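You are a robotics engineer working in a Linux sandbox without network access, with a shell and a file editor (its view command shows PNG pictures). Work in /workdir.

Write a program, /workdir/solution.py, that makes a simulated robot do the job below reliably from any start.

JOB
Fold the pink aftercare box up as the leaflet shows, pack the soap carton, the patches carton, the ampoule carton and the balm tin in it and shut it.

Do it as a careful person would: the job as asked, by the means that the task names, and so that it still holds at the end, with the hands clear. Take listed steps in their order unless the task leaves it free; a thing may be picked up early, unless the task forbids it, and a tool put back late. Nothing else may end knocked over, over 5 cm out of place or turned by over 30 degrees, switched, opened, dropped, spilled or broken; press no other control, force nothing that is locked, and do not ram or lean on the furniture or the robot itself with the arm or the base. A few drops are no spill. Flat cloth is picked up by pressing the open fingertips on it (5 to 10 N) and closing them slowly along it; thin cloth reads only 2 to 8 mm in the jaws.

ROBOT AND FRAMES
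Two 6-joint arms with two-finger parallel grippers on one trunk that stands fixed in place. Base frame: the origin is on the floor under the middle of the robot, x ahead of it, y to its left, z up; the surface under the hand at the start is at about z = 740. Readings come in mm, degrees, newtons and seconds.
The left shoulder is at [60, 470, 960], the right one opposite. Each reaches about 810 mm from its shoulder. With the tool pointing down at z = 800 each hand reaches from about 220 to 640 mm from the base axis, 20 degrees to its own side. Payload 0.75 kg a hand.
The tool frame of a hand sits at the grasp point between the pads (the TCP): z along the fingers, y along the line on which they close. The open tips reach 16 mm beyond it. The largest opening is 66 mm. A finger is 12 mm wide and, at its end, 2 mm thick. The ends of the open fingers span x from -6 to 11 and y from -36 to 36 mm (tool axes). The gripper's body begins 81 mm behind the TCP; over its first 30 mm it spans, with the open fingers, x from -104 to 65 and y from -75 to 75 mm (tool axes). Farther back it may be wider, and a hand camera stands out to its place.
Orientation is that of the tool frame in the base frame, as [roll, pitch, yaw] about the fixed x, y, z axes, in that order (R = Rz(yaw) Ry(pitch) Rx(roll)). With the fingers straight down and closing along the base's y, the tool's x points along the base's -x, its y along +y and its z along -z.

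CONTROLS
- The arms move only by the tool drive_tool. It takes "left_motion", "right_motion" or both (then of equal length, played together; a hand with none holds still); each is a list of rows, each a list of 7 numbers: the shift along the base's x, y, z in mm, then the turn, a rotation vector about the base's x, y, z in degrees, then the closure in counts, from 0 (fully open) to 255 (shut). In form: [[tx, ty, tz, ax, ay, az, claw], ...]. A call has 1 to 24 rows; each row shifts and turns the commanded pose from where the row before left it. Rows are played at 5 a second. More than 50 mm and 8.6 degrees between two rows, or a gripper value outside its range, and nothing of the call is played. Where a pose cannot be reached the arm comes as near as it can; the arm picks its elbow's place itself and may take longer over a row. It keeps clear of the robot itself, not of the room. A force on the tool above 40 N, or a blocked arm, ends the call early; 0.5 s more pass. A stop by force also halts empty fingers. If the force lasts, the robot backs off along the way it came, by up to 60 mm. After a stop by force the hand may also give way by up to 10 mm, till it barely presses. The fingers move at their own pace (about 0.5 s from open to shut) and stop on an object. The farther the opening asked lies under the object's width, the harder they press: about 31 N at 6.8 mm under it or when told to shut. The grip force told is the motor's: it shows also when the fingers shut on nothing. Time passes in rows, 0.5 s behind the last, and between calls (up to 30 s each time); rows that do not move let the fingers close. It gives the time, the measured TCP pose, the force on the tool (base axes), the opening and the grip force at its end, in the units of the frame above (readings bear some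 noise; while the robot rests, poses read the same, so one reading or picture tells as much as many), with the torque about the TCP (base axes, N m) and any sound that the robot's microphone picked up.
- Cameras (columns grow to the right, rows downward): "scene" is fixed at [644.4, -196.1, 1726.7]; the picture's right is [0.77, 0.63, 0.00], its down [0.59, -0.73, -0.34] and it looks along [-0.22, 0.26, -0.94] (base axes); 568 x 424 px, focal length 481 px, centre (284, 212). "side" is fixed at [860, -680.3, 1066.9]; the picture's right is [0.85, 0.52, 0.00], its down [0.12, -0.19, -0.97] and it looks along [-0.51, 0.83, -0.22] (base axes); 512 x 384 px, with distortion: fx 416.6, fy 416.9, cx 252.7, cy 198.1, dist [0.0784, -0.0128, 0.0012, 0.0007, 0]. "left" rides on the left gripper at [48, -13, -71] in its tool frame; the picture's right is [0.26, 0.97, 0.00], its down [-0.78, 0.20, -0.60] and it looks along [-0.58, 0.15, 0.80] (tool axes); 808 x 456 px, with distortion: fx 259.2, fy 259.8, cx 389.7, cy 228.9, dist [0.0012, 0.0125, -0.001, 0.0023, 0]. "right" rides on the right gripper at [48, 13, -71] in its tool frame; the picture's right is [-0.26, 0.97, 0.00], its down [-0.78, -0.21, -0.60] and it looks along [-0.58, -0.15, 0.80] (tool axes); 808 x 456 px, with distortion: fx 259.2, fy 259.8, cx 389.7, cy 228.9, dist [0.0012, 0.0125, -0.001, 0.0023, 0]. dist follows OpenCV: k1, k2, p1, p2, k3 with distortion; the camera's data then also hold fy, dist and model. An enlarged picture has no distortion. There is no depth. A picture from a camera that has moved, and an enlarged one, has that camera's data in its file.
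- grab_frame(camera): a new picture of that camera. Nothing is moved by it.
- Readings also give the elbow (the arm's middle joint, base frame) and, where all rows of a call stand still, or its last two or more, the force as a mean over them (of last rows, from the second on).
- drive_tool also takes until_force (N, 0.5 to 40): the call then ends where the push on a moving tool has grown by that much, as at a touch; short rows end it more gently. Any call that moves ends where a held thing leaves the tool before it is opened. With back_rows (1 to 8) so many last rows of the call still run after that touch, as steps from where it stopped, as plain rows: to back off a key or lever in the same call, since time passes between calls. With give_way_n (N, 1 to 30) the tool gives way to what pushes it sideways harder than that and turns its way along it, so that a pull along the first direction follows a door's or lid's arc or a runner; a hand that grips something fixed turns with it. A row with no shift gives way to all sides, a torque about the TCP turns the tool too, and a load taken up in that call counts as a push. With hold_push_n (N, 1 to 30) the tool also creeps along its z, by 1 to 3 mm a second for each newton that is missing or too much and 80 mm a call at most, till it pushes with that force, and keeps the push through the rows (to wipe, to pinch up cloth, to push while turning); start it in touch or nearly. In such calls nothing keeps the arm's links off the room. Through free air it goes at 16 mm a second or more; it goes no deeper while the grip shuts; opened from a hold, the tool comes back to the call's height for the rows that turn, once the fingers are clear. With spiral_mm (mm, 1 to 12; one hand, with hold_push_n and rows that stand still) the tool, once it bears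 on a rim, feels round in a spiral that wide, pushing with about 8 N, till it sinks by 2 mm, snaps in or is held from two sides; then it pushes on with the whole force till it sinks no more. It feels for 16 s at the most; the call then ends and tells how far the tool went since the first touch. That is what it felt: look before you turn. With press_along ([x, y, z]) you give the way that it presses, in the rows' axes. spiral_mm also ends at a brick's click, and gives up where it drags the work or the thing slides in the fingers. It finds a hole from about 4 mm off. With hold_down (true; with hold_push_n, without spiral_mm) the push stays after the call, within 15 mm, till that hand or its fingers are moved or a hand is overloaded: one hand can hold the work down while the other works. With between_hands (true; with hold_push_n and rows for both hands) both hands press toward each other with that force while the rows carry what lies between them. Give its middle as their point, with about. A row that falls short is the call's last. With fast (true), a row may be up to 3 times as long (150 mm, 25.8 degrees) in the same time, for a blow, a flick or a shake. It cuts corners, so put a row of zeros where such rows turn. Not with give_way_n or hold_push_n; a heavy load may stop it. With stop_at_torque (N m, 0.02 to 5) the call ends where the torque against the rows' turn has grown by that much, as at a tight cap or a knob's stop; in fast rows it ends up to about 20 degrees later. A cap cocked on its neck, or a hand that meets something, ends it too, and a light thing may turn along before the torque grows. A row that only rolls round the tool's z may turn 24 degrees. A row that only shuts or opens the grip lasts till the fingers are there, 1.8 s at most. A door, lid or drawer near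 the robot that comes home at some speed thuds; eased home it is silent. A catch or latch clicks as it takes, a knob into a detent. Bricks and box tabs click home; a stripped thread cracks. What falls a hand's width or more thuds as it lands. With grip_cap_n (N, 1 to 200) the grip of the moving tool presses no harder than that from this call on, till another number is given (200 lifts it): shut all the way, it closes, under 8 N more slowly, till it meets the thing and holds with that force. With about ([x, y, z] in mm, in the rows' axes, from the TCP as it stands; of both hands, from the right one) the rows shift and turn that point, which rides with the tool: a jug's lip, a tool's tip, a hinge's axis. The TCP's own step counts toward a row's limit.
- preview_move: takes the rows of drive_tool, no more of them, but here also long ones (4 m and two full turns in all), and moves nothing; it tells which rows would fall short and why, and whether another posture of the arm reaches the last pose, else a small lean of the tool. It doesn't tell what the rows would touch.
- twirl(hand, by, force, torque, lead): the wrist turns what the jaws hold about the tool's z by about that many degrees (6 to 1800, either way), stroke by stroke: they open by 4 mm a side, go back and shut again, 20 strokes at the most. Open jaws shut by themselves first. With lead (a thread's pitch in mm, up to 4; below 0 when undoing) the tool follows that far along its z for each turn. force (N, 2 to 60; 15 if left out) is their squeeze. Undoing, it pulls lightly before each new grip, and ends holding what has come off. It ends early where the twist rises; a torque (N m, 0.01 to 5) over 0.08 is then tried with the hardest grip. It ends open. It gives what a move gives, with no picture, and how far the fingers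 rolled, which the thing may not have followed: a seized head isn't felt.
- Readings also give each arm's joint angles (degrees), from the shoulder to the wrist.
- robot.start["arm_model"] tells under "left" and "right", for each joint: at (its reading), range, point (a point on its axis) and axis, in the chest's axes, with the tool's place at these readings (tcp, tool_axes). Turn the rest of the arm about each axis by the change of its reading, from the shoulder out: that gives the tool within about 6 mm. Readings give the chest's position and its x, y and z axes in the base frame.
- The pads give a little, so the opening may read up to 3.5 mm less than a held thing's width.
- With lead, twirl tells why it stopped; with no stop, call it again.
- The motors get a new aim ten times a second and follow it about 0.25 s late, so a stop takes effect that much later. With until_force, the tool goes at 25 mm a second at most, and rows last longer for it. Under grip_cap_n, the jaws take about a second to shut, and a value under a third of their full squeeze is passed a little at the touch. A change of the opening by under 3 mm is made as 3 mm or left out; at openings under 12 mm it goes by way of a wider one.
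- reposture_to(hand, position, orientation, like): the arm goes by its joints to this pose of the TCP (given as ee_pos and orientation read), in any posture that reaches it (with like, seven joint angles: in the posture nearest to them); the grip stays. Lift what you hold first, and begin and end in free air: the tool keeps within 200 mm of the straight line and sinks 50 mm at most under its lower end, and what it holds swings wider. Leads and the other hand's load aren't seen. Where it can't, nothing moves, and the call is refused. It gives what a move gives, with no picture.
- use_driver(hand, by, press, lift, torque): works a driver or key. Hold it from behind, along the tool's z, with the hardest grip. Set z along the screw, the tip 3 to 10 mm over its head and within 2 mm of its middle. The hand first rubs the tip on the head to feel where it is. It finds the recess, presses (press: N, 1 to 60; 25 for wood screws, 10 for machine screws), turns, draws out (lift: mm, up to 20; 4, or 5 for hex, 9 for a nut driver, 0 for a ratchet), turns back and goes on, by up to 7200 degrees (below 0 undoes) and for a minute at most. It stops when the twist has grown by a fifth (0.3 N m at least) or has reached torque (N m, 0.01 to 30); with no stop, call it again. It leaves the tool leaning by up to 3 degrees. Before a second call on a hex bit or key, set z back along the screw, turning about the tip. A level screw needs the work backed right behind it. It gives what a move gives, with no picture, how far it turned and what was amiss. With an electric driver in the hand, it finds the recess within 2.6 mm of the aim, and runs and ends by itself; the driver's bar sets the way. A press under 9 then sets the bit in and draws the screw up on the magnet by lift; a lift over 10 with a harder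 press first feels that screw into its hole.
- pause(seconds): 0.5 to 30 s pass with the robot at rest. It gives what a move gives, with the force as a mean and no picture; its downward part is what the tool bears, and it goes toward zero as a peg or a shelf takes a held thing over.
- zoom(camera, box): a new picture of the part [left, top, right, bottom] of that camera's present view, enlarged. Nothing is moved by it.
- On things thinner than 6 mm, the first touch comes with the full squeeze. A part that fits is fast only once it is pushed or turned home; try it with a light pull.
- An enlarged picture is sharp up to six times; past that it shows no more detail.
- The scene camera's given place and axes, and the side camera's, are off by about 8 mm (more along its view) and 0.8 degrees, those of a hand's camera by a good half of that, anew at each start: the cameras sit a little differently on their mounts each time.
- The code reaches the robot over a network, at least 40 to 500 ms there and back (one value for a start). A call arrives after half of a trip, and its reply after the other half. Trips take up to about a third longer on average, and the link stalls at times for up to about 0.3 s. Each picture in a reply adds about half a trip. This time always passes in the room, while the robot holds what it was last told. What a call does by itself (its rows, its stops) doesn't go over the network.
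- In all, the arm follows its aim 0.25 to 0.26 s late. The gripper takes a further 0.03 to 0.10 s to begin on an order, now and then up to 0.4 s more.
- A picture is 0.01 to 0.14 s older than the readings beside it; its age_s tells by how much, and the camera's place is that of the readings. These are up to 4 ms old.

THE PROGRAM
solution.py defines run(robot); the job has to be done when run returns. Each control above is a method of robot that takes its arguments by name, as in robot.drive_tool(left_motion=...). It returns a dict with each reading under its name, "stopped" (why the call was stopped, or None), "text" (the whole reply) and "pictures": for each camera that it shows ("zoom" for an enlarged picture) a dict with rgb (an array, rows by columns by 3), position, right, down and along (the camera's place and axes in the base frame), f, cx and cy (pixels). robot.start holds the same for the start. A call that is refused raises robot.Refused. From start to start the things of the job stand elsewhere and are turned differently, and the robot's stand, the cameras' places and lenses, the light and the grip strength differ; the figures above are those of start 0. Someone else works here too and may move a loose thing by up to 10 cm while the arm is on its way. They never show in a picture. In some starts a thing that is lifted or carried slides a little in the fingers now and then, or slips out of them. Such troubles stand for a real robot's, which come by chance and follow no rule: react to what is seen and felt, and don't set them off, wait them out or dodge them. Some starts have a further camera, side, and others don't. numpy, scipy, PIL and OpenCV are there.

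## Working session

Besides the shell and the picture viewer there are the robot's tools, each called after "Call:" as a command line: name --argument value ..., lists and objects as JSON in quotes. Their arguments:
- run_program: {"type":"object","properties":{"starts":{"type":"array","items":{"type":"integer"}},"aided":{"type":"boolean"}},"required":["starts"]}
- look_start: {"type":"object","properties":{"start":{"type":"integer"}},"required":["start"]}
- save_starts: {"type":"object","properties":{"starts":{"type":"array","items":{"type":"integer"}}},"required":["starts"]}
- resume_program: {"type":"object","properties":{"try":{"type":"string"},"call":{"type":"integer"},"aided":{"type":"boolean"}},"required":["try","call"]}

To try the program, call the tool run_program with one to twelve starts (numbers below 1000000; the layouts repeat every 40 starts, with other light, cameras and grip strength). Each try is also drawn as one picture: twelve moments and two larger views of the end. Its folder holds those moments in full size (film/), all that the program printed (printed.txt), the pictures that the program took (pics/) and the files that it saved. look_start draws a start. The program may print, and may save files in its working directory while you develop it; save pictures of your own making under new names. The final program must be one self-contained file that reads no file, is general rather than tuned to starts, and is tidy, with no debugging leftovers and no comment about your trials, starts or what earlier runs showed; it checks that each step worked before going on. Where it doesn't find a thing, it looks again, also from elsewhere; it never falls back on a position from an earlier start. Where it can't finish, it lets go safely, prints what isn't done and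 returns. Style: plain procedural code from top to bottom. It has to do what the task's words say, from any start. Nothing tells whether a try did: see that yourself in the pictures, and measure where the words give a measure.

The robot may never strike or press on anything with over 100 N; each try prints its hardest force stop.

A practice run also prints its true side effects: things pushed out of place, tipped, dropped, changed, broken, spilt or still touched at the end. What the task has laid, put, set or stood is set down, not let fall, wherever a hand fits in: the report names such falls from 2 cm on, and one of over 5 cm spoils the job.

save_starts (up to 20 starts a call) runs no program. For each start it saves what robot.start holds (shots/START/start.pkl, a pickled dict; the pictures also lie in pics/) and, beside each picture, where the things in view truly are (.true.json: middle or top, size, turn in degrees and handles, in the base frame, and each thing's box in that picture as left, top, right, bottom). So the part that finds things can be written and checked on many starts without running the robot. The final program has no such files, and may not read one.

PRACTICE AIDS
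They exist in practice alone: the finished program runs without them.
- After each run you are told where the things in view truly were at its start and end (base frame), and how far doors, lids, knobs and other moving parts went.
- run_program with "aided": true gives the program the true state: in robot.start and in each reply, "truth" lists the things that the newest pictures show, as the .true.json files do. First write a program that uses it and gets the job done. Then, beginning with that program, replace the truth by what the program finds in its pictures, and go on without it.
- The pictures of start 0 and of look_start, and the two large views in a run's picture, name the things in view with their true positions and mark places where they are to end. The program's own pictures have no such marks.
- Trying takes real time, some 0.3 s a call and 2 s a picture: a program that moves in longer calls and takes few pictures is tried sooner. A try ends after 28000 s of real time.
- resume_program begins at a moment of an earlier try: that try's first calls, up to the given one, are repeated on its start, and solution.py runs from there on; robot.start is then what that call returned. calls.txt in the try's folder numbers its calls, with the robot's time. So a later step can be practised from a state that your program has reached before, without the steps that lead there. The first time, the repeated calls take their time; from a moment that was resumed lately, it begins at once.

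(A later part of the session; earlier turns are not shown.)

```bash
cd /workdir && for r in 036 037 039 040 041 042 046 047 048 049 052; do echo == $r; sed -n '/^def main/,$p' runs/${r}_start5/solution.py | grep -v "resume(robot\|^def main" | cut -c1-330; done; grep -v "^   grip" runs/039_start5/log.txt | cut -c1-180 | head -12;  grep -v "^   grip" runs/042_start5/log.txt | cut -c1-180 | tail -22
```

```text
== 036
    ear('right',1,-1); mark('fr')
    ear('right',-1,-1,(-6,-14),(3,20),z=16); mark('fl')
== 037
    for k in range(2):
        P,f=pincher('left',(0,-117.7),(0,-1),-1); tr=catch('left',P,f,55.3,5,45); go(left=P(5,66,0,4,80))
        if tr.get('iw',10)+tr.get('wt',0)>9: break
    settle(368,100,-31,10)
    pin('left',(-45,50),0,18,(lean(10,-22),(0,-1,0))); truth(); mark('iw')
    tr=front_up(T0=tr.get('iw',10)+tr.get('wt',8)); mark('up')
    front_roll(tr.get('fw',52),tr.get('fw',52)+tr.get('wt',33)+tr.get('iw',33)); mark('rolled')
== 039
    def P(z,down=0,b=2,w=9,y=-58.5): return pose([8,y,z],lean(0,b),x,w,f,(0,0,-down))
    def L(tag): LOG(tag,truth(),tip_now(h,f).round(1),W['r'][h+'_wrist_force'],W['r'][h+'_gripper_width'],W['r'][h+'_grip_force'])
    W[h]['claw']=255
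    go(30,dict(grip_cap_n=20),**{h:[P(20,5)]*8}); L('pinch'); mark('pinch')
    go(30,dict(grip_cap_n=10),**{h:[P(20,5)]*6}); L('cap10')
    for d in (10,16,22):
        go(30,**{h:[P(12,d)]*3}); L(d); wait(1); L(d)
    LOG(W['r']['text'])
    snap('',('side',h),C,110); wait(2); go(30,**{h:[P(14,0)]}); W[h]['claw']=0
    go(30,**{h:[P(16,w=40,y=-43),P(86,b=8,w=40,y=-43)]}); resync(h); LOG('rel',truth(),W['tb'][:2]); snap('',('side',h),C,130); mark('rolled')
== 040
    def P(z,down=0,b=2,w=9,y=-58.5): return pose([8,y,z],lean(0,b),x,w,f,(0,0,-down))
    def L(tag): LOG(tag,truth(),tip_now(h,f).round(1),W['r'][h+'_gripper_width'],W['r'][h+'_grip_force'],tip_now('left').round(1),W['r']['left_wrist_force'])
    def Q(z,F=0,y=-62.5): return pose([-68,y,z],lean(21,-10),(0,-1,0),0,0,(0,0,-F))
    go(30,dict(grip_cap_n=12),**{h:[P(12,6)]*6}); L('cap12')
    unpin('left'); go(left=[pose([-110,30,110],lean(21,-10),(0,-1,0)),Q(90),Q(68)]); go(25,left=[Q(56)]); L('touch'); mark('ridge')
    for F in (5,10,15,20,25):
        go(30,left=[Q(54,F)]*2); wait(1); L(F)
        if F==10: snap('',('side',),C,110)
    snap('',('side',),C,110); wait(2); go(left=[Q(56),Q(90),pose([-110,30,130],lean(21,-10),(0,-1,0))]); L('up'); go(30,**{h:[P(14,0)]}); W[h]['claw']=0
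    go(30,**{h:[P(16,w=40,y=-43),P(86,b=8,w=40,y=-43)]}); resync(h); LOG('rel',truth(),W['tb'][:2]); snap('',('side',h),C,130); mark('rolled')
== 041
    def Q(z,F=0,y=-62.5): return pose([-68,y,z],lean(21,-10),(0,-1,0),0,0,(0,0,-F))
    go(left=[Q(90),Q(68)]); go(25,left=[Q(54),Q(53,30)]); wait(2); LOG(truth(),W['r']['left_wrist_force']); go(left=[Q(56),Q(90),pose([-110,30,130],lean(21,-10),(0,-1,0))]); LOG(truth())
    W['skip']=('side','front ear'); carry(364,106,-18); mark('hold')
    ear('left',-1,1,by=(8,27),goal=138); ear('left',1,1,by=(8,27),goal=138); snap('',('side',),(0,80,25),170); mark('be')
    W['skip']=('side','front ear','wall top','inner wall','front wall')
    flat_fold('left','rlw',(82,194),(1,0),1,42,145,ln=10); mark('rw')
    flat_fold('left','llw',(-82,194),(-1,0),1,42,145); mark('lw')
    flat_fold('left','lf',(0,240.7),(0,1),1,43.3,165); mark('flap'); snap('',('side','left'),(0,150,25),170)
== 042
    W['skip']=('side','front ear','wall top','inner wall','front wall','back ear')
    flat_fold('left','rlw',(82,194),(1,0),1,42,145,ln=10); mark('rw')
    flat_fold('left','llw',(-82,194),(-1,0),1,42,145); mark('lw')
    flat_fold('left','lf',(0,240.7),(0,1),1,43.3,165); mark('flap'); snap('',('side','left'),(0,150,25),170)
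== 046
    W['skip']=('side','front ear','wall top','inner wall','front wall','back ear')
    flat_fold('left','rlw',(82,194),(1,0),1,42,146,a=5,ln=8,N=26); mark('rw')
    flat_fold('left','llw',(-82,194),(-1,0),1,42,146); mark('lw')
    flat_fold('left','lf',(0,240.7),(0,1),1,43.3,152); mark('flap'); snap('',('side','left'),(0,150,25),170)
== 047
    tr=back_up(92); mark('back')
    tr=back_push(tr.get('bw',20),tr.get('bw',20)+tr.get('lid',14)); let_front(); park('right'); tr=truth(); mark('open')
    shut(tr.get('bw',38),tr.get('bw',38)+tr.get('lid',24)); park('right'); wait(10); LOG(truth()); mark('shut')
== 048
    tr=truth2(); LOG(tr); tr=back_push(tr.get('bw',16),tr.get('bw',16)+tr.get('lid',14)); park('left',330,300)
    carry(318,30,-46); let_front(); truth2(); mark('open')
    pack('soap',42,(-38,-16))
    fetch('patches',[(0,-55),(-90,-55),(-90,-105)],18)
    if W.get('dry'): W['items']['patches'][:2]=490,-98
    pack('patches',46,(38,29))
    fetch('ampoule',[(10,-105)],19)
    if W.get('dry'): W['items']['ampoule'][:2]=490,-98
    pack('ampoule',30,(37,-21)); pack('balm',46,(-34,34),-90,tilt=12); snap('',('right',)); mark('packed')
    travel('right',pose([8,-63,100],lean(0,2),(-1,0,0),30)); hold_front(); carry(365,85,-42); let_front(); mark('carried')
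    tr=truth2(); shut(tr.get('bw',38),tr.get('bw',38)+tr.get('lid',24)); park('right'); wait(10); LOG(truth2()); mark('shut')
== 049
    pack('soap',42,(-37,27),tilt=7)
    shift_tin((-42,-37))
    rake('patches',46,18,95)
    if W.get('dry'): W['items']['patches'][:2]=560,-156
    pack('patches',46,(37,27),tilt=7)
    rake('ampoule',30,19,105)
    if W.get('dry'): W['items']['ampoule'][:2]=490,-98
    pack('ampoule',30,(37,-21)); pack('balm',46,(-34,-22),-90); snap('',('right',)); mark('packed')
    travel('right',pose([8,-63,100],lean(0,2),(-1,0,0),30)); hold_front(); carry(365,85,-42); let_front(); mark('carried')
    tr=truth2(); shut(tr.get('bw',38),tr.get('bw',38)+tr.get('lid',24)); park('right'); wait(10); LOG(truth2()); mark('shut')
== 052
    tr=truth2(); reflap(tr.get('bw',31),tr.get('bw',31)+tr.get('lid',14),84,30); mark('reflap')
    tr=truth2(); shut(tr.get('bw',33),tr.get('bw',33)+tr.get('lid',14),tr.get('lf',55)); park('right'); wait(20); LOG(truth2()); mark('shut')
pinch {'iw': 121, 'wt': 42, 'fw': 90, 'rfe': 90, 'ls': 87, 'lfe': 90, 'rs': 87} [  5.3 -50.1  25.9] [0.7, 4.3, 4.7] 16.5 15.8
MARK pinch 351
cap10 {'iw': 122, 'wt': 50, 'fw': 90, 'rfe': 90, 'ls': 87, 'lfe': 90, 'rs': 87} [  5.5 -54.7  24.8] [0.2, 0.2, 2.4] 11.6 9.4
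10 {'fw': 90, 'iw': 121, 'wt': 59, 'rfe': 90, 'lfe': 90, 'ls': 88, 'rs': 88} [  5.7 -57.6   6.9] [-1.0, 0.9, 11.5] 8.9 7.8
10 {'fw': 90, 'iw': 119, 'wt': 60, 'rfe': 90, 'lfe': 90, 'ls': 88, 'rs': 88} [  5.7 -57.6   6.9] [-1.0, 0.9, 11.5] 8.9 7.8
16 {'fw': 90, 'iw': 119, 'wt': 61, 'rfe': 90, 'lfe': 90, 'ls': 88, 'rs': 88} [  5.5 -57.8   4.4] [4.0, 7.6, 14.9] 8.9 10.6
16 {'fw': 90, 'iw': 118, 'wt': 61, 'rfe': 90, 'lfe': 90, 'ls': 88, 'rs': 88} [  5.5 -57.8   4.4] [4.0, 7.6, 14.9] 8.9 10.6
22 {'fw': 90, 'iw': 118, 'wt': 61, 'rfe': 90, 'ls': 88, 'lfe': 90, 'rs': 88} [  5.8 -57.8   2.2] [-1.5, -1.0, 17.6] 8.9 10.5
22 {'fw': 90, 'iw': 118, 'wt': 61, 'rfe': 90, 'ls': 88, 'lfe': 90, 'rs': 88} [  5.8 -57.8   2.2] [-1.5, -1.0, 17.6] 8.9 10.5
clock: 652.7
left_ee_pos: [354.0, 179.0, 757.5]
left_orientation: [-170.3, -21.3, -124.2]
s1 {'llw': 54, 'lf': 1}
rel {'llw': 28, 'lid': -1, 'lf': 1} [361. 102.]
  TEXT 492 ['stopped in row 1 (left hand): the held thing left the tool; the commanded pose is now the measured one']
STOP 492 stopped in row 1 (left hand): the held thing left the tool; the commanded pose i
24.8 [(63, 22, 54, 51.5, 7.9, 23), (80, 32, 48, 43.6, 1.5, 21), (97, 42, 41, 36.6, 2.6, 24), (106, 44, 36, 34.0, 0.0, 15), (114, 44, 30, 26.1, 0.1, 18), (123, 44, 24, 20.1, 0.0, 16
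s {'llw': 124, 'lf': 1, 'bw': -1} [361. 101.]
rel {'llw': 72, 'lf': 1} [364.  99.]
46 [(112, 26, 43, 41.6, 0.1, 20), (129, 36, 36, 34.0, 0.1, 22), (145, 33, 29, 27.1, 0.1, 11)]
s {'llw': 145, 'lf': 1} [364. 100.]
rel {'llw': 85, 'lf': 1} [363. 100.]
MARK lw 511
V 1.7 -0.9 0.2 0.4 -3.5
s1 {'lf': 51, 'llw': 85, 'rlw': 16}
rel {'lf': 26, 'llw': 85, 'rlw': 16} [361. 100.]
23.9 [(59, 22, 55, 53.5, 8.3, 23), (84, 38, 47, 42.2, 0.6, 23), (101, 44, 39, 31.4, 0.0, 22), (109, 44, 33, 31.7, 0.1, 26), (117, 44, 27, 25.4, 0.1, 26), (126, 44, 21, 16.8, 0.1, 2
s {'lf': 123, 'llw': 85, 'rlw': 16} [361. 100.]
rel {'lf': 72, 'llw': 85, 'rlw': 16} [361. 100.]
47.3 [(106, 22, 47, 45.2, 0.0, 22), (122, 32, 40, 38.6, 0.0, 22), (140, 35, 32, 30.0, 0.0, 16), (156, 28, 24, 22.4, 0.1, 10), (165, 20, 21, 18.8, 0.0, 10)]
s {'lf': 167, 'llw': 85, 'rlw': 16} [361. 101.]
rel {'lf': 99, 'llw': 85, 'rlw': 16} [361. 102.]
MARK flap 547
 549 {'box': [361.0, 102.0, 742.0, -17.0, 0], 'iw': 97, 'fw': 90, 'wt': 84, 'rfe': 90, 'lf': 99, 'rs': 89, 'ls': 89, 'llw': 85, 'rbe': 82} ('l', [-0.6, 193.6, 93.1], [0.0, -1.2, -2
```

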